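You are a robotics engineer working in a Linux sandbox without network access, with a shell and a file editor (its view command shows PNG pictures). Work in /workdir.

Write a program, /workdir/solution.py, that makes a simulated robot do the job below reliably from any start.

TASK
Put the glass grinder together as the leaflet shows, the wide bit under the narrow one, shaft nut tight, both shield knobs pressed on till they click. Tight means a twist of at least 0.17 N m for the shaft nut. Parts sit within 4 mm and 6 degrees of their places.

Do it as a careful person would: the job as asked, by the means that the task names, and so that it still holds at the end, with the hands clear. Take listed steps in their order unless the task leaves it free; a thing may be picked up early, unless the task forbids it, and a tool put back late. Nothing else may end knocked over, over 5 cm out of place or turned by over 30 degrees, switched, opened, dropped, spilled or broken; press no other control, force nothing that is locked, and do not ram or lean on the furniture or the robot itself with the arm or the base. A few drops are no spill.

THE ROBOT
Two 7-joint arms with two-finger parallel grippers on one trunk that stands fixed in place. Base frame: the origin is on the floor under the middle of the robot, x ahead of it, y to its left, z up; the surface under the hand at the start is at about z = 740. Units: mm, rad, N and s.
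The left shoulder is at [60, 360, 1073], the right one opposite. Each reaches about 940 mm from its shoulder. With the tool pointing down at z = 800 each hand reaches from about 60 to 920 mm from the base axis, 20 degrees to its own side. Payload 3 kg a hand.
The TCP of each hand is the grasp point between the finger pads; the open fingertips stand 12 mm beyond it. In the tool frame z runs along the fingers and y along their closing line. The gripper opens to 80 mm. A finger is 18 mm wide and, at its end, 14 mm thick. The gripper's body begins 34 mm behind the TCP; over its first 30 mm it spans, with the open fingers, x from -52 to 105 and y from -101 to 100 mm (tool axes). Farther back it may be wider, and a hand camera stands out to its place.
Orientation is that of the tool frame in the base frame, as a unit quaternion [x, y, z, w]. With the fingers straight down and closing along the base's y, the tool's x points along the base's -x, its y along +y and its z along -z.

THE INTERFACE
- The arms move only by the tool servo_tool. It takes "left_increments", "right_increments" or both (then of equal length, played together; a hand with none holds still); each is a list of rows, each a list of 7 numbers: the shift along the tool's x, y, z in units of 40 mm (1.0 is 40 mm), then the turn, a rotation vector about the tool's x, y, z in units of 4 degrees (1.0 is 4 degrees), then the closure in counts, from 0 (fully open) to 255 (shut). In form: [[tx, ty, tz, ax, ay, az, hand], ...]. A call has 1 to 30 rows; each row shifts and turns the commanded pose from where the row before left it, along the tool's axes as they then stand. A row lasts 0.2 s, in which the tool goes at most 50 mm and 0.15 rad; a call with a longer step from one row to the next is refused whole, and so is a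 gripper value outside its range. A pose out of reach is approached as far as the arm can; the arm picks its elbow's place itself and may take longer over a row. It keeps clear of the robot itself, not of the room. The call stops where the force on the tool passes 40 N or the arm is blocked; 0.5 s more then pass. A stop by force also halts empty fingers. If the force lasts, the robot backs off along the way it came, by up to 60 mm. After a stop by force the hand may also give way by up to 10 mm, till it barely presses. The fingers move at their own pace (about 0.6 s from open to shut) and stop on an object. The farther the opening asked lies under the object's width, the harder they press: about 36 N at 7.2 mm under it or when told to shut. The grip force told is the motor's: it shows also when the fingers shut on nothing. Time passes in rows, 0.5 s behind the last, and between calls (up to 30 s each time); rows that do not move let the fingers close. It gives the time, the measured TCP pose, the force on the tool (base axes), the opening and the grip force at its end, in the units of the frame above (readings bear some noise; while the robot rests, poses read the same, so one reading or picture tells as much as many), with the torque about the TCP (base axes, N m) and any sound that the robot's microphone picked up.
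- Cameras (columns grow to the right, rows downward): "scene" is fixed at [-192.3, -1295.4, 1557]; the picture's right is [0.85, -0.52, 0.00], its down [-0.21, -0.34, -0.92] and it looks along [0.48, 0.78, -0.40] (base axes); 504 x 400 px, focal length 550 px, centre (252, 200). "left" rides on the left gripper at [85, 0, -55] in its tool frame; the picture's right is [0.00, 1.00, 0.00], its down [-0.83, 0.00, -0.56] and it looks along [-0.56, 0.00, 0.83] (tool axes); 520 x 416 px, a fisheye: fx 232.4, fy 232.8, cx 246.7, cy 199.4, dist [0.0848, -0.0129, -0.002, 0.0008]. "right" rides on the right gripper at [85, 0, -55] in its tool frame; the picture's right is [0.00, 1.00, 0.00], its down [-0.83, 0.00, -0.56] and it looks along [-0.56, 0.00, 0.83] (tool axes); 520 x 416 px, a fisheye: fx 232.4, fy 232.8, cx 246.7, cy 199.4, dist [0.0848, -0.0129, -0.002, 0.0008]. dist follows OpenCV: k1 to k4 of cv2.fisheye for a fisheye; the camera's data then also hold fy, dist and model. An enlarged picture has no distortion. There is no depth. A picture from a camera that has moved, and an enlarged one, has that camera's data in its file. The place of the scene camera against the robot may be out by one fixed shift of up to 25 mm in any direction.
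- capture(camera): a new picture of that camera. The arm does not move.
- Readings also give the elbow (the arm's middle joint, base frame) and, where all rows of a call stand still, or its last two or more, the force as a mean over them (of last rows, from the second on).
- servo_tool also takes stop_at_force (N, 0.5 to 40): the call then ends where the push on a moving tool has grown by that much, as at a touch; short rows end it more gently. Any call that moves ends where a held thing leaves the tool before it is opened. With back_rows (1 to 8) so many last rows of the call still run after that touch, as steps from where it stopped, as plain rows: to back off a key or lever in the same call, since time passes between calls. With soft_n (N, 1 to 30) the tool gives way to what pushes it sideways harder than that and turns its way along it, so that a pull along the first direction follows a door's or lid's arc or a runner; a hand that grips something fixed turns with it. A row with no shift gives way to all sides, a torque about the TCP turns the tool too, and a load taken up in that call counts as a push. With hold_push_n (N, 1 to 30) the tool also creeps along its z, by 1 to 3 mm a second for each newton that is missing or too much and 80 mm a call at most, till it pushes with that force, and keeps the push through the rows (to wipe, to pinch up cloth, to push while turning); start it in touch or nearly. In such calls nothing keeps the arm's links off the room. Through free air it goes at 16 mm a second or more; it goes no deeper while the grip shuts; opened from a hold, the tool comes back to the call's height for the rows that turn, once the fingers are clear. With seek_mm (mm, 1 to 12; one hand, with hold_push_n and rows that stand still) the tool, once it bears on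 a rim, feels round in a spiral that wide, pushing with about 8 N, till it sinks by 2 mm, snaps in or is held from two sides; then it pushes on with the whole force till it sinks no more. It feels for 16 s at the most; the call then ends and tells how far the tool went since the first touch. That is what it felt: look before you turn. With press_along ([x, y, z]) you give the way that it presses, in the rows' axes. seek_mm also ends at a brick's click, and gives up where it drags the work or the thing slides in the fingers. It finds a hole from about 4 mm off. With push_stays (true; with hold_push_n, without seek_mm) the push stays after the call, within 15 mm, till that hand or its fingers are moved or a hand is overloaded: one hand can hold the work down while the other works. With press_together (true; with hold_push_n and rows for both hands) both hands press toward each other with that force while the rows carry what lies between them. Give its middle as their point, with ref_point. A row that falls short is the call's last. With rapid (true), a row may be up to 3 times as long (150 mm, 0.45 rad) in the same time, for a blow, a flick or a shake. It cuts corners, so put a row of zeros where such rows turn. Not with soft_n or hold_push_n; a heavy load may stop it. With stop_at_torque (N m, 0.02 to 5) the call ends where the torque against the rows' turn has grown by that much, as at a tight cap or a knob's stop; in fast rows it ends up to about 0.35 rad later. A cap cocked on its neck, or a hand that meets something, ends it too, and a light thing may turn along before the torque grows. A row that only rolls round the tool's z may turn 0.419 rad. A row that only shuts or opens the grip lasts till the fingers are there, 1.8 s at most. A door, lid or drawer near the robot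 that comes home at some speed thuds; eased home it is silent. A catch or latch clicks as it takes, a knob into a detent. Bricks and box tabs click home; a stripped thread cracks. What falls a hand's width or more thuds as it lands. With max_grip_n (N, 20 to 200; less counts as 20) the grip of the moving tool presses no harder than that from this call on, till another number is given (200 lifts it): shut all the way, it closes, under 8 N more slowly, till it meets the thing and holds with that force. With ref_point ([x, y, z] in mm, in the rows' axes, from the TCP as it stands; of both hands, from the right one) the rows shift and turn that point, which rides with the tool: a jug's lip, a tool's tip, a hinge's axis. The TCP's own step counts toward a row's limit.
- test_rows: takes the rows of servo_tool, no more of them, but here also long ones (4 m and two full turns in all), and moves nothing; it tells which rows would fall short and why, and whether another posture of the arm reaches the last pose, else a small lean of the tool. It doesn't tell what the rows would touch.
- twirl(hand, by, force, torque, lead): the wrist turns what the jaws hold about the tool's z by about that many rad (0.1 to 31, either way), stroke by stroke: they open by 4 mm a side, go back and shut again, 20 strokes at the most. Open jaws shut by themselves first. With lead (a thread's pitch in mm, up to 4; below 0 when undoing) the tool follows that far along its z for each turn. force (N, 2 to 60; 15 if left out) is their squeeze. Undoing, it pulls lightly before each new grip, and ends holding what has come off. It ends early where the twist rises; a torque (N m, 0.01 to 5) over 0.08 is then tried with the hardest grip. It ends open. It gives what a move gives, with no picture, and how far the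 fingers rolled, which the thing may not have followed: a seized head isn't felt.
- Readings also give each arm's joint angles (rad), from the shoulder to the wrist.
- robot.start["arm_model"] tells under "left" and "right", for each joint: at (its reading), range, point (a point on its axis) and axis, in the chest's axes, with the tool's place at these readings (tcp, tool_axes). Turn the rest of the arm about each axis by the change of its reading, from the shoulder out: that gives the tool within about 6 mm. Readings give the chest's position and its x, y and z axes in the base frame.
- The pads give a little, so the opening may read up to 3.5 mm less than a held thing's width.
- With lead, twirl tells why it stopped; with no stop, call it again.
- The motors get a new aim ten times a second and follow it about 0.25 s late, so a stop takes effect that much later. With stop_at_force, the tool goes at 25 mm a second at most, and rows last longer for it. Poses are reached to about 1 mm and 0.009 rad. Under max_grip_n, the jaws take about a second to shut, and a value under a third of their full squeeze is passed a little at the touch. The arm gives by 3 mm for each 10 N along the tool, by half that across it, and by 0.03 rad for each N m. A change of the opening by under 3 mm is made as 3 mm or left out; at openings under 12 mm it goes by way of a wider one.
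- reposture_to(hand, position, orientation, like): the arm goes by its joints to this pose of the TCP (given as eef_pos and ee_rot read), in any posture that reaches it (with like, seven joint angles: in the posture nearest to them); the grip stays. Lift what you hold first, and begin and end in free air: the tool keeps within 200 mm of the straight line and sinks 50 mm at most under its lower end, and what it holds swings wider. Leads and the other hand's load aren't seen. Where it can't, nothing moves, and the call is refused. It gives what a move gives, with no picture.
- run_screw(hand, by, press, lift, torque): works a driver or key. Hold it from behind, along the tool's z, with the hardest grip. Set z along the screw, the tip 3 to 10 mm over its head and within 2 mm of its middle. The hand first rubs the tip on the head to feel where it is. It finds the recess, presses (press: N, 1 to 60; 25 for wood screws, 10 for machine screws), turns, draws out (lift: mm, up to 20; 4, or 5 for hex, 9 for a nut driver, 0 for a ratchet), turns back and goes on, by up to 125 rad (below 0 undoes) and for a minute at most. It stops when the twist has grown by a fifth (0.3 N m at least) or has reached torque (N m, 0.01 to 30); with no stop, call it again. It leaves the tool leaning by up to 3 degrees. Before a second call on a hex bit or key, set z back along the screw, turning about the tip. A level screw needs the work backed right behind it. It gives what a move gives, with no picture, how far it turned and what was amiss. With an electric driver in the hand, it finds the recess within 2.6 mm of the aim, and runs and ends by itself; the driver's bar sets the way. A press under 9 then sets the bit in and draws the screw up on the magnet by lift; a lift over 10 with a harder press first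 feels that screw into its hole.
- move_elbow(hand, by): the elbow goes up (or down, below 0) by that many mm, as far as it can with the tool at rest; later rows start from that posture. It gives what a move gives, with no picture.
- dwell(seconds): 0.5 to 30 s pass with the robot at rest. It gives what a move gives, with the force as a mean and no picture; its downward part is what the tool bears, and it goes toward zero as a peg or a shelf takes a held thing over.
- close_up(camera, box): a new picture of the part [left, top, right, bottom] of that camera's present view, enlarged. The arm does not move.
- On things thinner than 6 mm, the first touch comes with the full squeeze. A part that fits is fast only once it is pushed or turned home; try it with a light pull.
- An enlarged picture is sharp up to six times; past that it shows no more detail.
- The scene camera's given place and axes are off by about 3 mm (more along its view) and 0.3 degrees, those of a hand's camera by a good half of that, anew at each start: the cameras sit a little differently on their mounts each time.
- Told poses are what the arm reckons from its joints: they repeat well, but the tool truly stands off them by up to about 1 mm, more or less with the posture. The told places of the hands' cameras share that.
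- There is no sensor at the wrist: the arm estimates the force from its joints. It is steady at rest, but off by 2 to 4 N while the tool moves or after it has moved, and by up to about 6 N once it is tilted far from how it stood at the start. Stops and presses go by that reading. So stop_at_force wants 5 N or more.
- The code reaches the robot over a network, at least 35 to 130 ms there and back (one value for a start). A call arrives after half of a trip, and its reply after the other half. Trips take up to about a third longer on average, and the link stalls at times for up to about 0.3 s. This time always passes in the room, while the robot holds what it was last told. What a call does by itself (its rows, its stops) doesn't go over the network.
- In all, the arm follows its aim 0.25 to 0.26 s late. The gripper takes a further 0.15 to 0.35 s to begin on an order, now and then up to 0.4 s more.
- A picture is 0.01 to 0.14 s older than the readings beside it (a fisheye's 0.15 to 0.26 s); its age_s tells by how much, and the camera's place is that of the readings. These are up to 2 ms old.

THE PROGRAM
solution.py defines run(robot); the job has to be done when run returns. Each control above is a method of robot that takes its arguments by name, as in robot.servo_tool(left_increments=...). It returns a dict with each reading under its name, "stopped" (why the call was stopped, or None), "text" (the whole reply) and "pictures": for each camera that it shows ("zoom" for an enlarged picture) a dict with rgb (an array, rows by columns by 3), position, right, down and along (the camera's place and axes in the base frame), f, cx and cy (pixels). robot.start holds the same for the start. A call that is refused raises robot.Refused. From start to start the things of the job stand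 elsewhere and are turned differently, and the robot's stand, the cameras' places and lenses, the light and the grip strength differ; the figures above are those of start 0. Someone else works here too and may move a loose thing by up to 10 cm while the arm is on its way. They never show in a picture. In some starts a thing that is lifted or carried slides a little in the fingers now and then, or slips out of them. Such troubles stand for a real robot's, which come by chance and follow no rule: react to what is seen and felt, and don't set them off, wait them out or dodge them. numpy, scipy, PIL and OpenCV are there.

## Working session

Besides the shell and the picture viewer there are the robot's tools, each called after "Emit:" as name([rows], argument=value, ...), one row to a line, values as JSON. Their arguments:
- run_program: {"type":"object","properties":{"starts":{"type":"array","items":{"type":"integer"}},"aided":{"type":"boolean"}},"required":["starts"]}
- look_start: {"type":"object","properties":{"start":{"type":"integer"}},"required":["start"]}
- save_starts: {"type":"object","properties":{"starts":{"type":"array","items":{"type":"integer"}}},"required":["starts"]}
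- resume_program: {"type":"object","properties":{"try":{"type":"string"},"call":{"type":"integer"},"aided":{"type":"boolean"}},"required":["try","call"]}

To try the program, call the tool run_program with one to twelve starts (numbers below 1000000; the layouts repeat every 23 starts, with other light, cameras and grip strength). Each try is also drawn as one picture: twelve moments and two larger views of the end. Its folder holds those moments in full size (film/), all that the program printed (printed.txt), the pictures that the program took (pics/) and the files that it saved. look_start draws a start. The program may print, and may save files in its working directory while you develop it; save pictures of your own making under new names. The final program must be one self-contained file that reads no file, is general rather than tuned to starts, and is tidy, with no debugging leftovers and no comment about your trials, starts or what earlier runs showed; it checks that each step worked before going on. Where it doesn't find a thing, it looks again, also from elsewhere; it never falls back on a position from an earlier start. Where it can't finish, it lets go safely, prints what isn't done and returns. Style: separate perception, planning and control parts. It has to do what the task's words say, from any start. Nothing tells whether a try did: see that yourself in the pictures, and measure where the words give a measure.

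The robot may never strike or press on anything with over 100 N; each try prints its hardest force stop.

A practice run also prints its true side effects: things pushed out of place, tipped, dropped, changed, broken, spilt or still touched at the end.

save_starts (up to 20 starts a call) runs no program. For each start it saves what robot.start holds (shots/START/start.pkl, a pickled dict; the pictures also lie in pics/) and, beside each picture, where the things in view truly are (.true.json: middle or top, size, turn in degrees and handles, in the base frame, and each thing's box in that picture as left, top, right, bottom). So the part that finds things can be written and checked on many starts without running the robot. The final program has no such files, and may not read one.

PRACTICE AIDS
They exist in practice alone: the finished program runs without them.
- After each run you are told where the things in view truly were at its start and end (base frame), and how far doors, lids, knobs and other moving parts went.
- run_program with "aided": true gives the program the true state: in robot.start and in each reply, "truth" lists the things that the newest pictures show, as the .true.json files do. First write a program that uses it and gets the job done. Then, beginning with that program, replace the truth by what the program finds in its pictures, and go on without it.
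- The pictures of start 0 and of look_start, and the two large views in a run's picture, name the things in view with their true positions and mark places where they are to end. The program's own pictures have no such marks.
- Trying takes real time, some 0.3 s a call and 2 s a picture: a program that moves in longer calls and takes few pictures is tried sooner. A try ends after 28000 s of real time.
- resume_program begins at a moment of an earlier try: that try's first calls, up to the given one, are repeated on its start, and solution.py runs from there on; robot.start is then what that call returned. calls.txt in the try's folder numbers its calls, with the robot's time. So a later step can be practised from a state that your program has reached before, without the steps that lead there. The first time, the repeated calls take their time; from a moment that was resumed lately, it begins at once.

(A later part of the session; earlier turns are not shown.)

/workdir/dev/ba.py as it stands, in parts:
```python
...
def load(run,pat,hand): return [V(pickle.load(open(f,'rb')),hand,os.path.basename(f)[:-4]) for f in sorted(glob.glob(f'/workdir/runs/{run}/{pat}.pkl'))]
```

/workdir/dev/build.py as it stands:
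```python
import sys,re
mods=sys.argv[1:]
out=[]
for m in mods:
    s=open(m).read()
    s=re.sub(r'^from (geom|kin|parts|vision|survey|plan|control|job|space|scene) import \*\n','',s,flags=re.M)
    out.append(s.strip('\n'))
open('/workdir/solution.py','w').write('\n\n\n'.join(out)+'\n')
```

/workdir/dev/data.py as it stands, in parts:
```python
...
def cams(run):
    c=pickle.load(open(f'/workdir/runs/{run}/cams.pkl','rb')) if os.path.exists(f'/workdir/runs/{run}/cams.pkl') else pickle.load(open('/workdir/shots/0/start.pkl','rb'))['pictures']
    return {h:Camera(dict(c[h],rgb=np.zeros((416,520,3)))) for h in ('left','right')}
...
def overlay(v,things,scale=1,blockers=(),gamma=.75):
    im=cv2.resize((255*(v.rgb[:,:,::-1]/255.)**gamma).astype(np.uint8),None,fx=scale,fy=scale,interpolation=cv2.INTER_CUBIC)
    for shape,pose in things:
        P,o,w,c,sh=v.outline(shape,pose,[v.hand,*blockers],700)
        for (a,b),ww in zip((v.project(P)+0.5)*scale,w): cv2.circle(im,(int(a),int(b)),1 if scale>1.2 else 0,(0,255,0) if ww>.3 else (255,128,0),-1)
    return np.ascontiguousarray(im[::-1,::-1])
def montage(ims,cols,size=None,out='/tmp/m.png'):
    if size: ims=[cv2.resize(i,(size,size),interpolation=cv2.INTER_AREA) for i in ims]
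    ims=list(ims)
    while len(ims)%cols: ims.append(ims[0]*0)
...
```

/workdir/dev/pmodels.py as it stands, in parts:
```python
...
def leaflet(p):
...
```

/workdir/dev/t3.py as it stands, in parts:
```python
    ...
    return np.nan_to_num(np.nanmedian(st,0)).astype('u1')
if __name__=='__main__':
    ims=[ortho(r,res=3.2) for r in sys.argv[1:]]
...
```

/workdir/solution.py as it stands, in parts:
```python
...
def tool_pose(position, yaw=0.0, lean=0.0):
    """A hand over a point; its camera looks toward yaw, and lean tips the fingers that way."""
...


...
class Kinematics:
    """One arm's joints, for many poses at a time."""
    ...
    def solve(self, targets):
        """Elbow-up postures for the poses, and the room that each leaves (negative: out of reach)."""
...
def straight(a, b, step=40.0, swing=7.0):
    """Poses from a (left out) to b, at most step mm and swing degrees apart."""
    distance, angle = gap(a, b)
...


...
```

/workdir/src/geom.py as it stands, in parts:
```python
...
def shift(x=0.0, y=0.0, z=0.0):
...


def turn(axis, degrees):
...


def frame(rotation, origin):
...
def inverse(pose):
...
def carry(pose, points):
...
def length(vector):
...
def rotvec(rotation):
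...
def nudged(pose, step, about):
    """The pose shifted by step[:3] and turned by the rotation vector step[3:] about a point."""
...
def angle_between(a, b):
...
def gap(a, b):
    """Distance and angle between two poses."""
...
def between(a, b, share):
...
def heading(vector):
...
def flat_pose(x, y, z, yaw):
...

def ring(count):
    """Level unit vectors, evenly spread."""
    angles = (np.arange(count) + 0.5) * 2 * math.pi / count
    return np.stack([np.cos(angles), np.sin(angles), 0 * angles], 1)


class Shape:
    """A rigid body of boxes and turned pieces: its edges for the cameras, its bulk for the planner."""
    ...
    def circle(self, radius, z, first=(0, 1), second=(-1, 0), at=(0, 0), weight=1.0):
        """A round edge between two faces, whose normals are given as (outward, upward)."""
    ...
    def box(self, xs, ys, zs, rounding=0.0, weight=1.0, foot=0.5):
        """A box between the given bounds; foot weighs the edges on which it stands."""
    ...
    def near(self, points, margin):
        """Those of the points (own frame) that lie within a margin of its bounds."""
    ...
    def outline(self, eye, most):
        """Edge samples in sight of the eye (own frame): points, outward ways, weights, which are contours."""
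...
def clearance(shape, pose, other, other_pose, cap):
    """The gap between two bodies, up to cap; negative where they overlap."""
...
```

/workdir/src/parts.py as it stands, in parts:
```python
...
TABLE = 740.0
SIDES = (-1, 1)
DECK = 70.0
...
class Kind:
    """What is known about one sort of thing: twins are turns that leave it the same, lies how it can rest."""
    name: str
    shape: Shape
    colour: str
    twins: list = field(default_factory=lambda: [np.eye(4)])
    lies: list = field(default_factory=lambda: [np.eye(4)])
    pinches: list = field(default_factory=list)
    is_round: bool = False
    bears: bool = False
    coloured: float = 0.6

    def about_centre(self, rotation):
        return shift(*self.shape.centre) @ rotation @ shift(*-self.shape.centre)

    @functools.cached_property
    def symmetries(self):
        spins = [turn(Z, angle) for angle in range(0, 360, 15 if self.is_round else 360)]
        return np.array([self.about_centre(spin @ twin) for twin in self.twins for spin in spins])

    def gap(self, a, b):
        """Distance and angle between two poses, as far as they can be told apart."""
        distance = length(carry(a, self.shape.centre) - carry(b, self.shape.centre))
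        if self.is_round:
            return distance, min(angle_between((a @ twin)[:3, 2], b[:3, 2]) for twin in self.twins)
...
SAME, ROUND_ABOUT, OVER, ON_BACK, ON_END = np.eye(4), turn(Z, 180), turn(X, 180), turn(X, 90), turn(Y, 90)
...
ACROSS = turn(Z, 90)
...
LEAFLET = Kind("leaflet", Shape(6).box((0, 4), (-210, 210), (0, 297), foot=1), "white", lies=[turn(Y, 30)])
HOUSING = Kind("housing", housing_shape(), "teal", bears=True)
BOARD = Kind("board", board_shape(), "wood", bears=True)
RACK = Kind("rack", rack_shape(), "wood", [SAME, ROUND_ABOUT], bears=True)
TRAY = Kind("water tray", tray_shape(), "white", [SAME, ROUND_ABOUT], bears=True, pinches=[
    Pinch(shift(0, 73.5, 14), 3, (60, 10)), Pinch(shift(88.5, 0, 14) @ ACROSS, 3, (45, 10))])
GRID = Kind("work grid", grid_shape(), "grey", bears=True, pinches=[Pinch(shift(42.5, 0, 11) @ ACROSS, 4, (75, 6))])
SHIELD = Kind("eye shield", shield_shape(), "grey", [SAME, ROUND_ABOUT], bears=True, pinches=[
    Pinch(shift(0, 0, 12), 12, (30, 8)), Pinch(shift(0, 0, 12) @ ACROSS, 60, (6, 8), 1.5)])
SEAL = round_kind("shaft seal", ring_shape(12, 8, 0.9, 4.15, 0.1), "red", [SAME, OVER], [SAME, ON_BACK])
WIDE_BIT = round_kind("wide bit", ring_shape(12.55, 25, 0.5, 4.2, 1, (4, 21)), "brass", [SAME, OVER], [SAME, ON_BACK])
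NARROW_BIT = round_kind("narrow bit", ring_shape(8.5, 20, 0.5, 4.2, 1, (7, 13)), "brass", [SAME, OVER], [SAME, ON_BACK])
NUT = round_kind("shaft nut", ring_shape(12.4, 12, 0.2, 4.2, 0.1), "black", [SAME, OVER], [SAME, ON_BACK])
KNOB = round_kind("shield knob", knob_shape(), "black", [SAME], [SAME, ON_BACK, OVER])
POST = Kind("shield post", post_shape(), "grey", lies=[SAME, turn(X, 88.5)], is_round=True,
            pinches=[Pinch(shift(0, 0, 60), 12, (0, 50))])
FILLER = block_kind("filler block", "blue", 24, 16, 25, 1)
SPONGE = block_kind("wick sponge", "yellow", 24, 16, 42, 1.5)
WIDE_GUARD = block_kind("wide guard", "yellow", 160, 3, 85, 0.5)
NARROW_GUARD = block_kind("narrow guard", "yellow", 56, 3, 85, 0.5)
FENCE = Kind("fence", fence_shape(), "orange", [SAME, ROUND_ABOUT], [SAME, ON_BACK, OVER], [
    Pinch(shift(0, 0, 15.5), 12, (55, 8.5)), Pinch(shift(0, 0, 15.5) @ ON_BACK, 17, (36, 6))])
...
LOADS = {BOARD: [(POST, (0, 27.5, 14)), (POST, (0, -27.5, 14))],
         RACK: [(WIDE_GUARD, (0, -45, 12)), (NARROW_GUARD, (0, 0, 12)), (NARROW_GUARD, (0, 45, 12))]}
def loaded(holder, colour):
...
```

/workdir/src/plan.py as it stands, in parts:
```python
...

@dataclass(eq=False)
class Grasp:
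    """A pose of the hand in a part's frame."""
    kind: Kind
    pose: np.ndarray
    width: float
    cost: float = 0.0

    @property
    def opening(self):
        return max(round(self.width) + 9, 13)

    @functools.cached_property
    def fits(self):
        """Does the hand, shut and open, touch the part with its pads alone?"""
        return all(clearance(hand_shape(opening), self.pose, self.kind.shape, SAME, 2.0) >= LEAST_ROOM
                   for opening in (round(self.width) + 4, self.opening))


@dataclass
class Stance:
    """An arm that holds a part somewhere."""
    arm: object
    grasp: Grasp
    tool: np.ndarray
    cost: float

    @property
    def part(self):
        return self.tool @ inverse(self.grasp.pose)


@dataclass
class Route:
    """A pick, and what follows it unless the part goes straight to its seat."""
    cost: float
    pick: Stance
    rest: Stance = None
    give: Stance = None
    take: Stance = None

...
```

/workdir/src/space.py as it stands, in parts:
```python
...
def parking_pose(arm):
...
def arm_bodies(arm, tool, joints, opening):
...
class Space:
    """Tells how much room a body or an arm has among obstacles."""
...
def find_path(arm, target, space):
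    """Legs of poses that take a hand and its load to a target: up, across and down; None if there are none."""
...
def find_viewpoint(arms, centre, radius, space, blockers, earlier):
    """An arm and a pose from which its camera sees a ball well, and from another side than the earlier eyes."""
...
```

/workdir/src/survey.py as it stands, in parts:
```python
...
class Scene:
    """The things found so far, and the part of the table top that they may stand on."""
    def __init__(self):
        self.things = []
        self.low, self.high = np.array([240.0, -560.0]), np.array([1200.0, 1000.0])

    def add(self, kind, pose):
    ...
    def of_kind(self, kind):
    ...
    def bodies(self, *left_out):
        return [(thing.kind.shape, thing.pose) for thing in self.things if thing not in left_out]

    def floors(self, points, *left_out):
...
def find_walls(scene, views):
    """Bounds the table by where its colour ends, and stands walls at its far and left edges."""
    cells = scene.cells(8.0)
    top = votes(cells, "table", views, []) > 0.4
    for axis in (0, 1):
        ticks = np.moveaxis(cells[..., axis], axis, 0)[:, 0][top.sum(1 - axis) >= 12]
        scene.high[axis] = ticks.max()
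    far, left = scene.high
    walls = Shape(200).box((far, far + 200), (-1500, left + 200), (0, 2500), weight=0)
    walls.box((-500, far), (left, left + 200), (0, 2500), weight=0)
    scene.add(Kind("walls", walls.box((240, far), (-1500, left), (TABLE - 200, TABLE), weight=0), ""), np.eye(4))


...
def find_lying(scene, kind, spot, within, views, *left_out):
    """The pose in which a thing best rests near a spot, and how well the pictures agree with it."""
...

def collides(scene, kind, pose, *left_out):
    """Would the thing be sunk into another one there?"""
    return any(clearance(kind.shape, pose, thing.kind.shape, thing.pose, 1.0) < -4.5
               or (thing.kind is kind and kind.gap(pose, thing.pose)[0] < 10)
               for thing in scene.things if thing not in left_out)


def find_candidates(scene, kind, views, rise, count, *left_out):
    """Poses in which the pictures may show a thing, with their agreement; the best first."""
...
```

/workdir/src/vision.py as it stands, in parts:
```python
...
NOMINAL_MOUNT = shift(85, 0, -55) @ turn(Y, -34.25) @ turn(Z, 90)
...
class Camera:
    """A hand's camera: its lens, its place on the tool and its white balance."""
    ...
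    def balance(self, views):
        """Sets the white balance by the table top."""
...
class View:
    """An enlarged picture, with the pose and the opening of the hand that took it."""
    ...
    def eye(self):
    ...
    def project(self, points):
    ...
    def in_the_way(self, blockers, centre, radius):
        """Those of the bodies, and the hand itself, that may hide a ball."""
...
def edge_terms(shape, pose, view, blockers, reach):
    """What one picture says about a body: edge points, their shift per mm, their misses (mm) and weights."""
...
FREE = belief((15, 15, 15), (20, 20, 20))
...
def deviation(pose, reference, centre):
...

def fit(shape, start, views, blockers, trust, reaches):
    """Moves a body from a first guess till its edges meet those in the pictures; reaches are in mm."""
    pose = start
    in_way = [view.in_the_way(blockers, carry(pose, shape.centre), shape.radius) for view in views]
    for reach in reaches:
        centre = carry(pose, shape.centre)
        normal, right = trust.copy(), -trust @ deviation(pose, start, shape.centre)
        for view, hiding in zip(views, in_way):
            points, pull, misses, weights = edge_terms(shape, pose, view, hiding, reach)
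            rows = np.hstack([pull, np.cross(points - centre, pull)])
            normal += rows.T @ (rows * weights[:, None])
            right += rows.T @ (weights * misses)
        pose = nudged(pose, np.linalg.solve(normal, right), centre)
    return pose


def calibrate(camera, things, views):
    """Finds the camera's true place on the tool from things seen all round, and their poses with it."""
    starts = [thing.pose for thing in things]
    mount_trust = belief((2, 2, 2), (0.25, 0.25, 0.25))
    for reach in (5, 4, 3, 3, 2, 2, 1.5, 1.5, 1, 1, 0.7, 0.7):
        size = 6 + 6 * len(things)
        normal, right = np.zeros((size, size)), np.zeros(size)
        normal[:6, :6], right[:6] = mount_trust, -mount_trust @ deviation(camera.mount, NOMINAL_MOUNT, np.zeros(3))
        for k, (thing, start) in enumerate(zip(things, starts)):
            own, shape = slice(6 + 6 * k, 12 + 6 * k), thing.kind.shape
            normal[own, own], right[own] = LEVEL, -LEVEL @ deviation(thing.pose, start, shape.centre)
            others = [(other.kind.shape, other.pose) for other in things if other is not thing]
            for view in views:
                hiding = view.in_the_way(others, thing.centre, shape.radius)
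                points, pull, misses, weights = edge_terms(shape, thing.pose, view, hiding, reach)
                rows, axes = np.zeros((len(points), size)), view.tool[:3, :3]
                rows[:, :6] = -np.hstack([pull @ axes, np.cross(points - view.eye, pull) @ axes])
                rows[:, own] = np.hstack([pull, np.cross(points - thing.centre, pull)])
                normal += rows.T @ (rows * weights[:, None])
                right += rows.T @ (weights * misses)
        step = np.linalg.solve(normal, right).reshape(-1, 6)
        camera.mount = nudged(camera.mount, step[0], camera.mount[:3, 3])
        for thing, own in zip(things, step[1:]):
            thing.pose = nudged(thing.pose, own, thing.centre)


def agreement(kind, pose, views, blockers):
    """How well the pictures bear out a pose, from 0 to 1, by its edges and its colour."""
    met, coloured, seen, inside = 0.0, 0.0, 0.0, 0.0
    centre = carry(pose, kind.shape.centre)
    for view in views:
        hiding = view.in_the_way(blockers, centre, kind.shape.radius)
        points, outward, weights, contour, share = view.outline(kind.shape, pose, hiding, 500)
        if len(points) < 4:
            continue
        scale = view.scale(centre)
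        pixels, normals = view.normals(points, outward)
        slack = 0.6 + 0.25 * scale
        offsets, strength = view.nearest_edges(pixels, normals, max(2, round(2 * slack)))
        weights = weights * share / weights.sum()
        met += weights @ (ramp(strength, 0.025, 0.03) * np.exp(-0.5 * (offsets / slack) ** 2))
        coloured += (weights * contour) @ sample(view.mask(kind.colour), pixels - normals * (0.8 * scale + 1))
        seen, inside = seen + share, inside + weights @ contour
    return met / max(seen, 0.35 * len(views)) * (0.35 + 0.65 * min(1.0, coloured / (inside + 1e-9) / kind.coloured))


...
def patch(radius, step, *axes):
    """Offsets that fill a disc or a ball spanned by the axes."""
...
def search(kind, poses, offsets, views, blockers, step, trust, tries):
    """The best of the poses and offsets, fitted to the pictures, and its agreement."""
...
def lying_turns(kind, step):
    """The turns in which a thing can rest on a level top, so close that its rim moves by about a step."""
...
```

```bash
cd /workdir; python3 - <<'E'
s=open('src/parts.py').read()
s=s.replace('''    coloured: float = 0.6

''','''    coloured: float = 0.6

    @property
    def can_be_set_down(self):
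        return self.shape.radius < 30

''')
s=s.replace('''@dataclass(eq=False)
class Thing:
    kind: Kind
    pose: np.ndarray

    @property
    def centre(self):
        return carry(self.pose, self.kind.shape.centre)
''','''@dataclass(eq=False)
class Step:
    """A part's seat in the housing's frame.

    It begins to engage entry mm above the seat and is let go drop mm above it. Its mates are the earlier
    steps whose parts take it, each with the place where they meet.
    """
    name: str
    kind: Kind
    seat: np.ndarray
    entry: float
    mates: list = field(default_factory=list)
    drop: float = 0.0
    screwed: bool = False
    clicks: bool = False


def leaflet_steps():
    """The leaflet's steps, in its order."""
    tray = Step("water tray", TRAY, shift(0, 0, DECK), 15)
    grids = [Step("work grid", GRID, turn(Z, 90 - 90 * a) @ shift(45, 0, 94), 6, [(tray, (68 * a, 52 * b)) for b in SIDES])
             for a in SIDES]
    posts = [Step("shield post", POST, shift(107 * a, 0, DECK), 22) for a in SIDES]
    pins = [(post, (107 * a, 0)) for a, post in zip(SIDES, posts)]
    return [
        tray,
        Step("shaft seal", SEAL, shift(0, 0, 85), 65, drop=21),
        Step("filler block", FILLER, shift(0, -23, 74), 6, [(tray, (12 * a, -23)) for a in SIDES]),
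        Step("wick sponge", SPONGE, shift(0, 23, 74), 6, [(tray, (12 * a, 23)) for a in SIDES]),
        Step("wide bit", WIDE_BIT, shift(0, 0, 93), 57),
        Step("narrow bit", NARROW_BIT, shift(0, 0, 118), 32),
        Step("shaft nut", NUT, shift(0, 0, 138), 12, screwed=True),
        *grids,
        Step("fence", FENCE, shift(0, -52, 92), 7, [(grid, (40 * a, -52)) for a, grid in zip(SIDES, grids)]),
        Step("wide guard", WIDE_GUARD, shift(0, 90, DECK), 14),
        *[Step("narrow guard", NARROW_GUARD, shift(102 * a, 50, DECK) @ ACROSS, 14) for a in SIDES],
        *posts,
        Step("eye shield", SHIELD, shift(0, 0, 186), 12, pins),
        *[Step("shield knob", KNOB, shift(*place, 190), 8, [(post, place)], clicks=True) for post, place in pins]]


@dataclass(eq=False)
class Thing:
    """One piece of the kit, where it is thought to be, and the pictures that show it there."""
    kind: Kind
    pose: np.ndarray
    views: list = field(default_factory=list)

    @property
    def centre(self):
        return carry(self.pose, self.kind.shape.centre)

    @property
    def body(self):
        return self.kind.shape, self.pose
''')
open('src/parts.py','w').write(s)

s=open('src/vision.py').read()
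s=s.replace('''def fit(shape, start, views, blockers, trust, reaches):
    """Moves a body from a first guess till its edges meet those in the pictures; reaches are in mm."""
    pose = start
    in_way = [view.in_the_way(blockers, carry(pose, shape.centre), shape.radius) for view in views]
    for reach in reaches:
        centre = carry(pose, shape.centre)
        normal, right = trust.copy(), -trust @ deviation(pose, start, shape.centre)
        for view, hiding in zip(views, in_way):
            points, pull, misses, weights = edge_terms(shape, pose, view, hiding, reach)
            rows = np.hstack([pull, np.cross(points - centre, pull)])
            normal += rows.T @ (rows * weights[:, None])
            right += rows.T @ (weights * misses)
        pose = nudged(pose, np.linalg.solve(normal, right), centre)
    return pose
''','''def fit(shape, start, views, blockers, trust, reaches, riders=()):
    """Moves a body from a first guess till its edges meet those in the pictures; reaches are in mm.

    Riders are further bodies, with their poses in the first one's frame, that move with it.
    """
    pose, group = start, [(shape, SAME), *riders]
    for reach in reaches:
        centre = carry(pose, shape.centre)
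        normal, right = trust.copy(), -trust @ deviation(pose, start, shape.centre)
        bodies = [(member, pose @ own) for member, own in group]
        for view, (k, (member, place)) in itertools.product(views, enumerate(bodies)):
            hiding = view.in_the_way([*blockers, *bodies[:k], *bodies[k + 1:]], carry(place, member.centre), member.radius)
            points, pull, misses, weights = edge_terms(member, place, view, hiding, reach)
            rows = np.hstack([pull, np.cross(points - centre, pull)])
            normal += rows.T @ (rows * weights[:, None])
            right += rows.T @ (weights * misses)
        pose = nudged(pose, np.linalg.solve(normal, right), centre)
    return pose
''')
s=s.replace('''def calibrate(camera, things, views):''','''def calibrate(camera, things, views, blockers):''')
s=s.replace('''            others = [(other.kind.shape, other.pose) for other in things if other is not thing]
''','''            others = blockers + [other.body for other in things if other is not thing]
''')
open('src/vision.py','w').write(s)

s=open('src/survey.py').read()
s=s.replace('''        self.things = []
''','''        self.things, self.fixtures = [], []
''')
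s=s.replace('''        return [(thing.kind.shape, thing.pose) for thing in self.things if thing not in left_out]
''','''        return [thing.body for thing in self.things if thing not in left_out]
''')
s=s.replace('''    scene.add(Kind("walls", walls.box((240, far), (-1500, left), (TABLE - 200, TABLE), weight=0), ""), np.eye(4))
''','''    scene.fixtures.append((walls.box((240, far), (-1500, left), (TABLE - 200, TABLE), weight=0), SAME))


def leaflet_stand(leaflet):
    """A body that fills the room under the leaflet."""
    stand = Shape(20)
    for height in range(50, 251, 50):
        stand.box((0.58 * height + 6, 200), (-170, 170), (0, height), weight=0)
    return stand, flat_pose(*leaflet.pose[:2, 3], TABLE, heading(leaflet.pose[:3, 1]) - 90)
''')
s=s.replace('''    return any(clearance(kind.shape, pose, thing.kind.shape, thing.pose, 1.0) < -4.5
               or (thing.kind is kind and kind.gap(pose, thing.pose)[0] < 10)
               for thing in scene.things if thing not in left_out)
''','''    centre = carry(pose, kind.shape.centre)
    return any(clearance(kind.shape, pose, *thing.body, 1.0) < -7 or length(centre - thing.centre) < 10
               for thing in scene.things if thing not in left_out)
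''')
s=s.replace('''def collides(''','''def find_tumbled(scene, kind, guess, views, *left_out):
    """Like find_lying, near a first guess, for a thing that may lean on something."""
    step = 2 + kind.shape.radius / 25
    swing = min(20.0, math.degrees(2 * step / kind.shape.radius))
    longest = np.argmax(np.ptp(kind.shape.bounds, axis=0))
    lies = sorted(lying_turns(kind, 1.3 * step), key=lambda lie: -abs(lie[:3, longest] @ guess[:3, longest]))
    tilts = [SAME] + [turn(axis, swing * k) for k in (1, 2) for axis in ring(6 * k)]
    centre = carry(guess, kind.shape.centre)
    poses = [shift(*centre) @ tilt @ lie @ shift(*-kind.shape.centre) for lie in lies[:24] for tilt in tilts]
    return search(kind, poses, patch(4 * step, step, X, Y, Z), views, scene.bodies(*left_out), step, FREE, 8)


def collides(''')
open('src/survey.py','w').write(s)
E
cat > src/control.py <<'E'
from plan import *

# ======================================================================
# CONTROL: one arm
# ======================================================================

WIDEST = 80.1
MOST_ROWS = 30


class Mishap(Exception):
    """Something did not go as planned; the step is to be tried anew."""


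class Link:
    """The robot's interface and its newest readings."""

    def __init__(self, robot):
        self.robot, self.readings = robot, dict(robot.start)
        self.is_settled = True

    def call(self, name, **arguments):
        try:
            reply = getattr(self.robot, name)(**arguments)
        except self.robot.Refused as refusal:
            raise Mishap(f"{name} was refused: {refusal}")
        self.readings.update(reply)
        self.is_settled = name in ("dwell", "close_up")
        return reply

    def settle(self):
        if not self.is_settled:
            self.call("dwell", seconds=0.5)


def eased(start, leg):
    """The same way from a start pose, begun and ended gently."""
    poses, rows = [start, *leg], np.arange(len(leg) + 2)
    speeds = np.minimum(np.minimum(rows + 1, len(rows) - rows), 3)
    marks = np.cumsum(speeds) / speeds.sum() * len(leg) - 1e-9
    return [between(poses[int(mark)], poses[int(mark) + 1], mark % 1) for mark in marks]


class Arm:
    """An arm with its hand and its camera. load is the thing it holds, hold that thing's pose in the tool's frame."""

    def __init__(self, link, name, side):
        self.link, self.name, self.side = link, name, side
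        self.kinematics = Kinematics(link.readings, name)
        self.camera = Camera(link.readings["pictures"][name])
        self.closure = 0.0
        self.load = self.hold = self.grasp = None

    def reading(self, name):
        return np.array(self.link.readings[f"{self.name}_{name}"], float)

    @property
    def pose(self):
        return frame(Rotation.from_quat(self.reading("ee_rot")).as_matrix(), self.reading("eef_pos"))

    @property
    def joints(self):
        return self.reading("joint angles")

    @property
    def opening(self):
        return float(self.reading("grip_width"))

    def servo(self, poses, **options):
        """One row to each pose."""
        rows, last = [], self.pose
        for pose in poses:
            step, last = inverse(last) @ pose, pose
            rows.append([*map(float, step[:3, 3] / 40), *map(float, np.degrees(rotvec(step[:3, :3])) / 4), self.closure])
        return self.link.call("servo_tool", **{f"{self.name}_increments": rows}, **options)

    def follow(self, legs):
        """Goes along legs of poses through free air."""
        calls, last = [[]], self.pose
        for leg in legs:
            if len(leg) == 1 and max(gap(last, leg[0])) < 0.05:
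                continue
            for part in np.array_split(leg, math.ceil(len(leg) / (MOST_ROWS - 2))):
                poses, last = eased(last, part), part[-1]
                calls += [[]] if len(calls[-1]) + len(poses) > MOST_ROWS else []
                calls[-1] += poses
        for poses in filter(None, calls):
            stopped = self.servo(poses)["stopped"]
            distance, angle = gap(self.pose, poses[-1])
            if stopped or distance > 12 or angle > 5:
                raise Mishap(f"the {self.name} arm did not get through: {stopped or 'out of reach'}")

    def slide(self, target, step=20.0):
        self.follow([straight(self.pose, target, step)])

    def aim(self, target):
        """Goes to a pose close by, and works off what the joints' friction leaves."""
        self.slide(target, 8.0)
        for _ in range(3):
            self.link.settle()
            distance, angle = gap(self.pose, target)
            if distance < 0.45 and angle < 0.35:
                break
            self.servo([between(self.pose, target, 0.6)])

    def feel(self, target, force, step):
        """Goes straight to a target in rows of step mm unless something resists; tells whether it did."""
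        poses = straight(self.pose, target, step, 2.0)
        for first in range(0, len(poses), MOST_ROWS):
            if self.servo(poses[first:first + MOST_ROWS], stop_at_force=force)["stopped"]:
                return True
        return False

    def set_opening(self, opening, **options):
        self.closure = float(np.clip(255 * (1 - opening / WIDEST), 0, 255))
        self.servo([self.pose], **options)

    def picture(self, box):
        self.link.settle()
        picture = self.link.call("close_up", camera=self.name, box=box)["pictures"]["zoom"]
        return View(picture, self.reading("eef_pos"), self.opening, self.camera)

    def view(self, centre, radius):
        """An enlarged picture of a ball."""
        self.link.settle()
        return self.picture(self.camera.box(self.pose, centre, radius))
E
cat > src/scout.py <<'E'
from control import *

# ======================================================================
# CONTROL: getting about, and looking for things
# ======================================================================

OVERVIEW_HEIGHT = 1085.0
OVERVIEW_BOX = [115, 5, 379, 269]
# Places and yaws from which the hands see the whole table between them, in the order of a tour.
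OVERVIEWS = {"right": [(465, -330, 0), (465, -100, 0), (625, 20, 0), (625, -210, 0), (765, -330, 0), (750, -100, 0),
                       (750, -100, 180), (765, -330, 180), (600, -400, 90)],
             "left": [(465, 380, 0), (465, 130, 0), (625, 250, 0), (640, 520, 50), (720, 520, 10), (765, 380, 0),
                      (750, 130, 0), (750, 130, -180), (765, 380, -180)]}
LOOSE_KINDS = [TRAY, SHIELD, GRID, GRID, FENCE, SEAL, FILLER, SPONGE, WIDE_BIT, NARROW_BIT, NUT, KNOB, KNOB]
SURE, LIKELY = 0.62, 0.45


class Scout:
    """Moves the hands among the things, and keeps track of where these are."""

    def __init__(self, robot):
        self.link = Link(robot)
        self.arms = [Arm(self.link, "left", 1), Arm(self.link, "right", -1)]
        self.scene = Scene()

    def other(self, arm):
        return self.arms[arm is self.arms[0]]

    def obstacles(self, *left_out):
        held = [arm.load for arm in self.arms]
        return self.scene.fixtures + self.scene.bodies(*left_out, *held)

    def travel(self, arm, target, *left_out):
        other = self.other(arm)
        bodies = self.obstacles(*left_out) + arm_bodies(other, other.pose, other.joints, other.opening)
        legs = find_path(arm, target, Space(bodies))
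        if legs is None:
            raise Mishap(f"the {arm.name} arm finds no way")
        arm.follow(legs)

    def park(self, arm):
        if gap(arm.pose, parking_pose(arm))[0] > 20:
            self.travel(arm, parking_pose(arm))

    def go(self, arm, target, *left_out):
        """Takes a hand to a pose, with the other one out of the way."""
        self.park(self.other(arm))
        self.travel(arm, target, *left_out)

    def overview(self, near=None, within=np.inf):
        """Wide pictures of the table, or of its part around a point."""
        views = []
        for arm in self.arms[::-1]:
            for x, y, yaw in OVERVIEWS[arm.name]:
                if near is None or length(near[:2] - (x, y) - 40 * turn(Z, yaw)[:2, 0]) < within:
                    self.go(arm, tool_pose((x, y, OVERVIEW_HEIGHT), yaw))
                    views.append(arm.picture(OVERVIEW_BOX))
        return views

    def look_at(self, centre, radius, count, *left_out, earlier=(), arms=None):
        """Close pictures of a ball, each from another side."""
        views = []
        for _ in range(count):
            eyes = [view.eye for view in (*earlier, *views)]
            arm, tool = find_viewpoint(arms or self.arms, centre, radius, Space(self.obstacles()),
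                                       self.scene.bodies(*left_out), eyes)
            if arm:
                self.go(arm, tool)
                views.append(arm.view(centre, radius))
        if not views:
            raise Mishap("no hand can get a look there")
        return views

    def examine(self, kind, centre, within):
        """Looks closely for a thing within some distance of a point, and adds it to the scene if it is there."""
        radius = 1.15 * kind.shape.radius + within
        views = self.look_at(centre, radius, 2)
        pose, score = find_lying(self.scene, kind, centre, within, views)
        if 0.25 < score < SURE:
            views += self.look_at(carry(pose, kind.shape.centre), radius, 1, earlier=views)
            pose, score = max(find_lying(self.scene, kind, centre, within, views),
                              find_tumbled(self.scene, kind, pose, views), key=lambda found: found[1])
        return Thing(kind, pose, views), score * (not collides(self.scene, kind, pose))

    def find(self, kind, views):
        """Adds a thing to the scene that wide pictures hint at and close ones bear out; None if there is none."""
        rise = min(np.ptp(kind.shape.bounds, axis=0)) * (0.2 if kind.bears else 0.5)
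        best, best_score = None, LIKELY
        for pose, _ in find_candidates(self.scene, kind, views, rise, 8 if kind.can_be_set_down else 4)[:4]:
            thing, score = self.examine(kind, carry(pose, kind.shape.centre), 10)
            if score > best_score:
                best, best_score = thing, score
            if best_score > SURE:
                break
        if best:
            self.scene.things.append(best)
        return best

    def find_fixture(self, kind, views, rise):
        """The pose of one of the large things that the others stand around or in."""
        found = find_candidates(self.scene, kind, views, rise, 2)
        if not found or found[0][1] < 0.2:
            raise Mishap(f"the {kind.name} is not to be seen")
        return found[0][0]

    def survey(self):
        """Finds the table's bounds and the whole kit, and the cameras' true places on the hands."""
        scene, views = self.scene, self.overview()
        for arm in self.arms:
            arm.camera.balance([view for view in views if view.camera is arm.camera])
        find_walls(scene, views)
        scene.fixtures.append(leaflet_stand(scene.add(LEAFLET, self.find_fixture(LEAFLET, views, 130))))
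        housing = scene.add(HOUSING, self.find_fixture(HOUSING, views, DECK))
        for holder, colour, rise in ((BOARD, "wood", 14), (RACK, "yellow", 50)):
            pose = scene.add(holder, self.find_fixture(loaded(holder, colour), views, rise)).pose
            for kind, offset in LOADS[holder]:
                scene.add(kind, pose @ shift(*offset))
        for arm, things in zip(self.arms, ([housing], scene.of_kind(BOARD) + scene.of_kind(POST))):
            for thing in things:
                thing.pose = levelled(thing.pose, TABLE + 14 * (thing.kind is POST))
            centre = things[0].centre
            close = self.look_at(centre, things[0].kind.shape.radius * 0.9, 5, *things, arms=[arm])
            calibrate(arm.camera, things, close, scene.bodies(*things))
        for kind in LOOSE_KINDS:
            self.find(kind, views)
E
python3 - <<'E'
s=open('/workdir/src/geom.py').read()
s=s.replace('''def ring(count):''','''def levelled(pose, z):
    return flat_pose(*pose[:2, 3], z, heading(pose[:3, 0]))


def ring(count):''')
open('/workdir/src/geom.py','w').write(s)
E
cat > dev/log.py <<'E'
import pickle,time,traceback,sys
np.set_printoptions(precision=2,suppress=True,linewidth=200)
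TK={'grinder housing':HOUSING,'shaft seal':SEAL,'wide grinding bit':WIDE_BIT,'narrow grinding bit':NARROW_BIT,'wick sponge':SPONGE,'filler block':FILLER,'straight fence':FENCE,'wide splash guard':WIDE_GUARD,'narrow splash guard':NARROW_GUARD,'work grid':GRID,'eye shield':SHIELD,'water tray':TRAY,'shield post':POST}
DEV={'n':0,'calls':0,'t0':time.time(),'log':open('log.txt','w'),'truth':[],'clock':0,'w':None}
def log(*a):
    print('[%d c%d t%.0f]'%(DEV['n'],DEV['calls'],DEV['clock']),*a,file=DEV['log']);DEV['log'].flush()
def truth_err(kind,pose):
    c=carry(pose,kind.shape.centre)
    ts=[t for t in DEV['truth'] if TK.get(t['name']) is kind]
    if not ts: return ''
    t=min(ts,key=lambda t:length(c-t['centre']))
    return 'err %s tr(yaw %s tilt %s)'%((c-t['centre']).round(1),t.get('yaw'),t.get('tilt'))
def desc(kind,pose):
    return '%s %s yaw %.1f tilt %.1f %s'%(kind.name,carry(pose,kind.shape.centre).round(1),heading(pose[:3,0]),angle_between(pose[:3,2],Z),truth_err(kind,pose))
_call=Link.call
def call(self,name,**k):
    DEV['calls']+=1
    r=_call(self,name,**k)
    DEV['clock']=self.readings.get('clock',0)
    if r.get('truth') and name=='close_up': DEV['truth']=r['truth'] if isinstance(r['truth'],list) else r['truth']['things']
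    if name not in ('close_up','dwell'):
        opts={a:b for a,b in k.items() if 'increments' not in a}
        h=k.get('hand') or ('left' if 'left_increments' in k else 'right')
        extra=[l for l in r['text'].split('\n') if not l.startswith(('left_','right_','chest','clock'))]
        if opts or r.get('stopped') or any('sound' in l or 'hear' in l for l in extra):
            log('  ',name,h,opts,self.readings[h+'_eef_pos'],'F',self.readings[h+'_ft_force'],'w',self.readings[h+'_grip_width'],self.readings[h+'_finger_force'],'|'.join(extra)[:420])
    return r
Link.call=call
_pic=Arm.picture
def picture(self,box):
    v=_pic(self,box);v.n=DEV['n']
    p=self.link.readings['pictures']['zoom']
    w=DEV['w']
    pickle.dump(dict(pic={k:(cv2.imencode('.png',x)[1] if k=='rgb' else x) for k,x in p.items()},pos=self.reading('eef_pos'),opening=self.opening,hand=self.name,mount=self.camera.mount,gain=self.camera.gain,truth=DEV['truth'],
        things=[(t.kind.name,t.pose) for t in w.scene.things],hold=[(a.name,a.load.kind.name,a.hold) for a in w.arms if a.load],call=DEV['calls']),open('v%03d.pkl'%DEV['n'],'wb'))
    DEV['n']+=1
    return v
Arm.picture=picture
def wrap(cls,name,after):
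    f=getattr(cls,name) if not isinstance(cls,dict) else cls[name]
    def g(*a,**k):
        t=time.process_time();r=f(*a,**k);after(r,time.process_time()-t,*a);return r
    if isinstance(cls,dict): cls[name]=g
    else: setattr(cls,name,g)
_init=Scout.__init__
def init(self,robot):
    _init(self,robot);DEV['w']=self
    pickle.dump({k:v for k,v in robot.start.items() if k!='pictures'},open('start.pkl','wb'))
Scout.__init__=init
def dump_scene(w,name):
    pickle.dump(dict(things=[(t.kind.name,t.pose) for t in w.scene.things],high=w.scene.high,mounts=[a.camera.mount for a in w.arms],gains=[a.camera.gain for a in w.arms]),open(name,'wb'))
wrap(Scout,'examine',lambda r,dt,*a:log('examine',desc(r[0].kind,r[0].pose),'score %.2f'%r[1],[v.n for v in r[0].views],'%.1fs'%dt))
wrap(Scout,'find',lambda r,dt,s,k,*a:r or log('NOT FOUND',k.name))
wrap(Scout,'survey',lambda r,dt,w:(dump_scene(w,'scene.pkl'),log('survey done cpu %.0f real %.0f'%(dt,time.time()-DEV['t0']))))
wrap(globals(),'find_candidates',lambda r,dt,s,k,*a:log('cands',k.name,[(carry(p,k.shape.centre).round().astype(int).tolist(),round(float(q),2)) for p,q in r[:5]],'%.1fs'%dt))
wrap(globals(),'calibrate',lambda r,dt,c,th,*a:log('calib',deviation(c.mount,NOMINAL_MOUNT,np.zeros(3))*[1,1,1,57.3,57.3,57.3],desc(th[0].kind,th[0].pose),'%.1fs'%dt))
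E
cat > dev/e3.py <<'E'
def run(robot):
    w=Scout(robot)
    try: w.survey()
    except Exception: log(traceback.format_exc());print('EXC')
E
cat > dev/mk.sh <<'E'
#!/bin/sh
# usage: mk.sh extra dev files
cd /workdir/dev
M=""
for m in geom parts vision survey kin space plan control scout job; do [ -f ../src/$m.py ] && M="$M ../src/$m.py"; done
python3 build.py $M "$@" && python3 -c "import ast;ast.parse(open('/workdir/solution.py').read())" && wc -l /workdir/solution.py
E
chmod +x dev/mk.sh; sed -i 's/job|space|scene/job|space|scout/' dev/build.py; dev/mk.sh log.py e3.py; cd /tmp && python3 -c "
import sys;sys.path.insert(0,'/workdir');import solution"
```

```text
1838 /workdir/solution.py
```

Emit:
run_program(starts=[0,5], aided=true)

```text
start 0: the program ran to its end; ended at 138 s after 82 calls; force stops 0; side effects: none; picture: runs/011_start0/film.png
truly, at the start (base frame, mm): grinder housing middle [665.0, 190.0, 815.0], turned -1.0 degrees; water tray middle [564.0, 450.0, 755.0], turned 41.0 degrees; work grid middle [765.0, 392.0, 748.0], turned 8.0 degrees; work grid middle [780.0, 605.0, 748.0], turned -29.0 degrees; shaft seal middle [400.0, 170.0, 744.0], turned -33.0 degrees; wide grinding bit middle [585.0, -269.0, 752.0], turned 155.0 degrees; narrow grinding bit middle [544.0, -246.0, 750.0], turned 91.0 degrees; wick sponge middle [805.0, -13.0, 761.0], turned -162.0 degrees; filler block middle [744.0, -119.0, 752.0], turned 79.0 degrees; straight fence middle [700.0, 13.0, 759.0], turned -161.0 degrees; wide splash guard middle [856.0, -191.0, 794.0], turned 3.0 degrees; narrow splash guard middle [850.0, -101.0, 794.0], turned 3.0 degrees; shield post middle [673.0, -129.0, 818.0], turned -91.0 degrees; narrow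 splash guard middle [853.0, -146.0, 794.0], turned 3.0 degrees; shield post middle [672.0, -184.0, 818.0], turned -91.0 degrees; eye shield middle [563.0, 656.0, 750.0], turned -177.0 degrees
truly, at the end (base frame, mm): grinder housing middle [665.0, 190.0, 815.0], turned -1.0 degrees; water tray middle [564.0, 450.0, 755.0], turned 41.0 degrees; work grid middle [765.0, 392.0, 748.0], turned 8.0 degrees; work grid middle [780.0, 605.0, 748.0], turned -29.0 degrees; shaft seal middle [400.0, 170.0, 744.0], turned -33.0 degrees; wide grinding bit middle [585.0, -269.0, 752.0], turned 155.0 degrees; narrow grinding bit middle [544.0, -246.0, 750.0], turned 91.0 degrees; wick sponge middle [805.0, -13.0, 761.0], turned -162.0 degrees; filler block middle [744.0, -119.0, 752.0], turned 79.0 degrees; straight fence middle [700.0, 13.0, 759.0], turned -161.0 degrees; wide splash guard middle [856.0, -191.0, 794.0], turned 3.0 degrees; narrow splash guard middle [850.0, -101.0, 794.0], turned 3.0 degrees; shield post middle [673.0, -129.0, 818.0], turned -91.0 degrees; narrow splash guard middle [853.0, -146.0, 794.0], turned 3.0 degrees; shield post middle [672.0, -184.0, 818.0], turned -91.0 degrees; eye shield middle [563.0, 656.0, 750.0], turned -177.0 degrees
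EXC

start 5: the program ran to its end; ended at 280 s after 129 calls; force stops 0; side effects: none; picture: runs/011_start5/film.png
truly, at the start (base frame, mm): grinder housing middle [695.0, 84.0, 815.0], turned 88.0 degrees; water tray middle [536.0, 354.0, 755.0], turned 152.0 degrees; work grid middle [731.0, 396.0, 748.0], turned -179.0 degrees; work grid middle [889.0, 374.0, 748.0], turned -111.0 degrees; shaft seal middle [466.0, 12.0, 744.0], turned 124.0 degrees; wide grinding bit middle [436.0, -113.0, 752.0], turned -100.0 degrees; narrow grinding bit middle [728.0, -135.0, 750.0], turned -131.0 degrees; wick sponge middle [682.0, -363.0, 761.0], turned -110.0 degrees; filler block middle [918.0, -209.0, 752.0], turned -28.0 degrees; straight fence middle [490.0, -279.0, 766.0], turned 153.0 degrees; wide splash guard middle [820.0, -306.0, 794.0], turned 1.0 degrees; narrow splash guard middle [818.0, -216.0, 794.0], turned 1.0 degrees; shield post middle [596.0, -249.0, 818.0], turned -100.0 degrees; narrow splash guard middle [819.0, -261.0, 794.0], turned 1.0 degrees; shield post middle [587.0, -303.0, 818.0], turned -100.0 degrees; eye shield middle [600.0, 603.0, 750.0], turned -173.0 degrees
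truly, at the end (base frame, mm): grinder housing middle [695.0, 84.0, 815.0], turned 88.0 degrees; water tray middle [536.0, 354.0, 755.0], turned 152.0 degrees; work grid middle [731.0, 396.0, 748.0], turned -179.0 degrees; work grid middle [889.0, 374.0, 748.0], turned -111.0 degrees; shaft seal middle [466.0, 12.0, 744.0], turned 124.0 degrees; wide grinding bit middle [436.0, -113.0, 752.0], turned -100.0 degrees; narrow grinding bit middle [728.0, -135.0, 750.0], turned -131.0 degrees; wick sponge middle [682.0, -363.0, 761.0], turned -110.0 degrees; filler block middle [918.0, -209.0, 752.0], turned -28.0 degrees; straight fence middle [490.0, -279.0, 766.0], turned 153.0 degrees; wide splash guard middle [820.0, -306.0, 794.0], turned 1.0 degrees; narrow splash guard middle [818.0, -216.0, 794.0], turned 1.0 degrees; shield post middle [596.0, -249.0, 818.0], turned -100.0 degrees; narrow splash guard middle [819.0, -261.0, 794.0], turned 1.0 degrees; shield post middle [587.0, -303.0, 818.0], turned -100.0 degrees; eye shield middle [600.0, 603.0, 750.0], turned -173.0 degrees
EXC
```

```bash
cd /workdir; cat runs/011_start0/log.txt runs/011_start5/log.txt | cut -c1-250
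```

```text
[18 c56 t77] cands leaflet [([924, 162, 874], 0.64), ([611, 490, 883], 0.17)] 2.6s
[18 c56 t77] cands housing [([669, 192, 814], 0.47)] 2.6s
[18 c56 t77] cands board [([616, -92, 814], 0.51), ([903, -494, 811], 0.16)] 4.5s
[18 c56 t77] cands rack [([855, -146, 789], 0.63)] 2.2s
[23 c71 t113] calib [-3.88 -0.26  0.21  0.21  0.95 -0.17] housing [668.2 191.6 814.1] yaw -0.6 tilt 0.2 err [ 3.2  1.6 -0.9] tr(yaw -1.0 tilt 0) 0.3s
[26 c82 t137] Traceback (most recent call last):
  File "solution.py", line 1837, in run
    try: w.survey()
         ~~~~~~~~^^
  File "solution.py", line 1818, in g
    t=time.process_time();r=f(*a,**k);after(r,time.process_time()-t,*a);return r
                            ~^^^^^^^^
  File "solution.py", line 1771, in survey
    close = self.look_at(centre, things[0].kind.shape.radius * 0.9, 5, *things, arms=[arm])
  File "solution.py", line 1717, in look_at
    self.go(arm, tool)
    ~~~~~~~^^^^^^^^^^^
  File "solution.py", line 1697, in go
    self.travel(arm, target, *left_out)
    ~~~~~~~~~~~^^^^^^^^^^^^^^^^^^^^^^^^
  File "solution.py", line 1687, in travel
    raise Mishap(f"the {arm.name} arm finds no way")
<run_path>.Mishap: the right arm finds no way

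[18 c56 t79] cands leaflet [([909, 52, 871], 0.7), ([534, 250, 861], 0.09)] 2.4s
[18 c56 t79] cands housing [([696, 83, 815], 0.47)] 2.7s
[18 c56 t79] cands board [([545, -203, 808], 0.56), ([916, -592, 808], 0.2)] 4.2s
[18 c56 t79] cands rack [([819, -260, 785], 0.48)] 2.1s
[23 c71 t118] calib [-1.35  1.2   0.85  0.07  0.26 -0.03] housing [695.   83.3 815. ] yaw 87.8 tilt 0.2 err [-0.  -0.7  0. ] tr(yaw 88.0 tilt 0) 0.2s
[28 c90 t164] calib [ 1.3  -0.59 -2.68  0.06 -0.05  0.19] board [ 543.  -204.8  753.9] yaw -10.1 tilt 0.1  0.5s
[28 c90 t164] cands water tray [([536, 354, 755], 0.65), ([774, 397, 749], 0.15), ([578, 630, 747], 0.06)] 4.6s
[30 c97 t186] examine water tray [535.8 353.9 755. ] yaw 152.1 tilt 0.3 err [-0.2 -0.1  0. ] tr(yaw 152.0 tilt 0) score 0.71 [28, 29] 0.7s
[30 c97 t186] cands eye shield [([600, 603, 750], 0.89), ([849, 392, 754], 0.43), ([725, 350, 744], 0.34), ([533, 402, 750], 0.29)] 3.8s
[32 c104 t207] examine eye shield [599.9 602.4 750.1] yaw 6.5 tilt 0.1 err [-0.1 -0.6  0.1] tr(yaw -173.0 tilt 0) score 0.94 [30, 31] 0.6s
[32 c104 t207] cands work grid [([889, 373, 750], 0.86), ([730, 395, 750], 0.84), ([495, 376, 754], 0.47), ([645, 601, 744], 0.43)] 7.5s
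[34 c110 t224] examine work grid [889.  373.7 749.2] yaw -111.0 tilt 0.2 err [-0.  -0.3  1.2] tr(yaw -111.0 tilt 0) score 0.84 [32, 33] 0.6s
[34 c110 t224] cands work grid [([730, 395, 750], 0.84), ([495, 376, 754], 0.47), ([555, 592, 743], 0.46), ([645, 601, 744], 0.43)] 8.7s
[36 c116 t242] examine work grid [730.8 395.4 749.1] yaw -179.0 tilt 0.7 err [-0.2 -0.6  1.1] tr(yaw -179.0 tilt 0) score 0.80 [34, 35] 0.6s
[36 c116 t242] cands fence [([490, -279, 767], 0.8), ([858, -274, 744], 0.45), ([471, -131, 748], 0.19), ([870, -291, 747], 0.11)] 11.5s
[38 c123 t268] examine fence [ 496.7 -281.2  765.5] yaw 152.7 tilt 10.0 err [ 6.7 -2.2 -0.5] tr(yaw 153.0 tilt 0) score 0.70 [36, 37] 0.8s
[38 c123 t268] cands shaft seal [([466, 12, 744], 0.82)] 0.8s
[40 c129 t280] examine shaft seal [465.9  11.8 743.7] yaw -24.9 tilt 1.1 err [-0.1 -0.2 -0.3] tr(yaw 124.0 tilt 0) score 0.85 [38, 39] 0.5s
[40 c129 t280] cands filler block [([918, -209, 753], 0.72)] 1.2s
[40 c129 t280] Traceback (most recent call last):
  File "solution.py", line 1837, in run
    try: w.survey()
         ~~~~~~~~^^
  File "solution.py", line 1818, in g
    t=time.process_time();r=f(*a,**k);after(r,time.process_time()-t,*a);return r
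                            ~^^^^^^^^
  File "solution.py", line 1774, in survey
    self.find(kind, views)
    ~~~~~~~~~^^^^^^^^^^^^^
  File "solution.py", line 1818, in g
    t=time.process_time();r=f(*a,**k);after(r,time.process_time()-t,*a);return r
                            ~^^^^^^^^
  File "solution.py", line 1739, in find
    thing, score = self.examine(kind, carry(pose, kind.shape.centre), 10)
                   ~~~~~~~~~~~~^^^^^^^^^^^^^^^^^^^^^^^^^^^^^^^^^^^^^^^^^^
  File "solution.py", line 1818, in g
    t=time.process_time();r=f(*a,**k);after(r,time.process_time()-t,*a);return r
                            ~^^^^^^^^
  File "solution.py", line 1726, in examine
    views = self.look_at(centre, radius, 2)
  File "solution.py", line 1717, in look_at
    self.go(arm, tool)
    ~~~~~~~^^^^^^^^^^^
  File "solution.py", line 1697, in go
    self.travel(arm, target, *left_out)
    ~~~~~~~~~~~^^^^^^^^^^^^^^^^^^^^^^^^
  File "solution.py", line 1687, in travel
    raise Mishap(f"the {arm.name} arm finds no way")
<run_path>.Mishap: the right arm finds no way
```

```bash
cd /workdir; cat > dev/d2.py <<'E'
from data import *
from scout import *
import parts
KN={k.name:k for k in vars(parts).values() if isinstance(k,Kind)}
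_c={}
def cam(run,h):
    if (run,h) not in _c:
        st=pickle.load(open('/workdir/shots/0/start.pkl','rb'));_c[run,h]=Camera(st['pictures'][h])
    return _c[run,h]
def load(run,n,shared=True):
    d=pickle.load(open(f'/workdir/runs/{run}/v{n:03d}.pkl','rb'));p=dict(d['pic']);p['rgb']=cv2.imdecode(p['rgb'],1)
    c=cam(run,d['hand']);c.mount=d['mount'].copy();c.gain=d['gain']
    v=View(p,d['pos'],d['opening'],c);v.n=n;v.d=d;v.side=d['hand']
    v.things=[Thing(KN[k],T) for k,T in d['things']];v.truth=d['truth']
    v.held=[(KN[k],T) for h,k,T in d['hold'] if h==d['hand']]
    return v
def scene_of(v):
    sc=Scene();sc.things=list(v.things);return sc
def show(run,ns,cols=3,size=520,marks=True):
    ims=[]
    for n in ns:
        v=load(run,n)
        held=[k for k,T in v.held]
        b=[t.body for t in v.things]+[(k.shape,v.tool@T) for k,T in v.held]
        im=overlay(v,[],1)
        if marks:
            im=cv2.resize((255*(v.rgb[:,:,::-1]/255.)**.75).astype(np.uint8),None,fx=1,fy=1)
            for i,(shape,pose) in enumerate(b):
                if carry(inverse(v.pose),carry(pose,shape.centre))[2]<20: continue
                P,o,w,c,sh=v.outline(shape,pose,[v.hand]+b[:i]+b[i+1:],500)
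                for (a,bb) in (v.project(P)+0.5): cv2.circle(im,(int(a),int(bb)),0,(0,255,0),-1)
            im=np.ascontiguousarray(im[::-1,::-1])
        cv2.putText(im,str(n),(4,18),0,0.6,(255,255,255),2);ims.append(im)
    montage(ims,cols,size)
if __name__=='__main__':
    show(sys.argv[1],[int(a) for a in sys.argv[4:]],int(sys.argv[2]),abs(int(sys.argv[3])),int(sys.argv[3])>0)
E
cd dev; python3 - <<'E'
from d2 import *
ims=[overlay(load('011_start0',n),[t.body for t in load('011_start0',23).things[1:2]]) for n in range(18,23)]
ims+=[overlay(load('011_start5',n),[t.body for t in load('011_start5',38).things[-1:]]) for n in (36,37)]
ims+=[overlay(load('011_start5',n),[t.body for t in load('011_start5',28).things[2:5]]) for n in (23,24)]
montage(ims,3,500)
E
```

```text
(no output)
```

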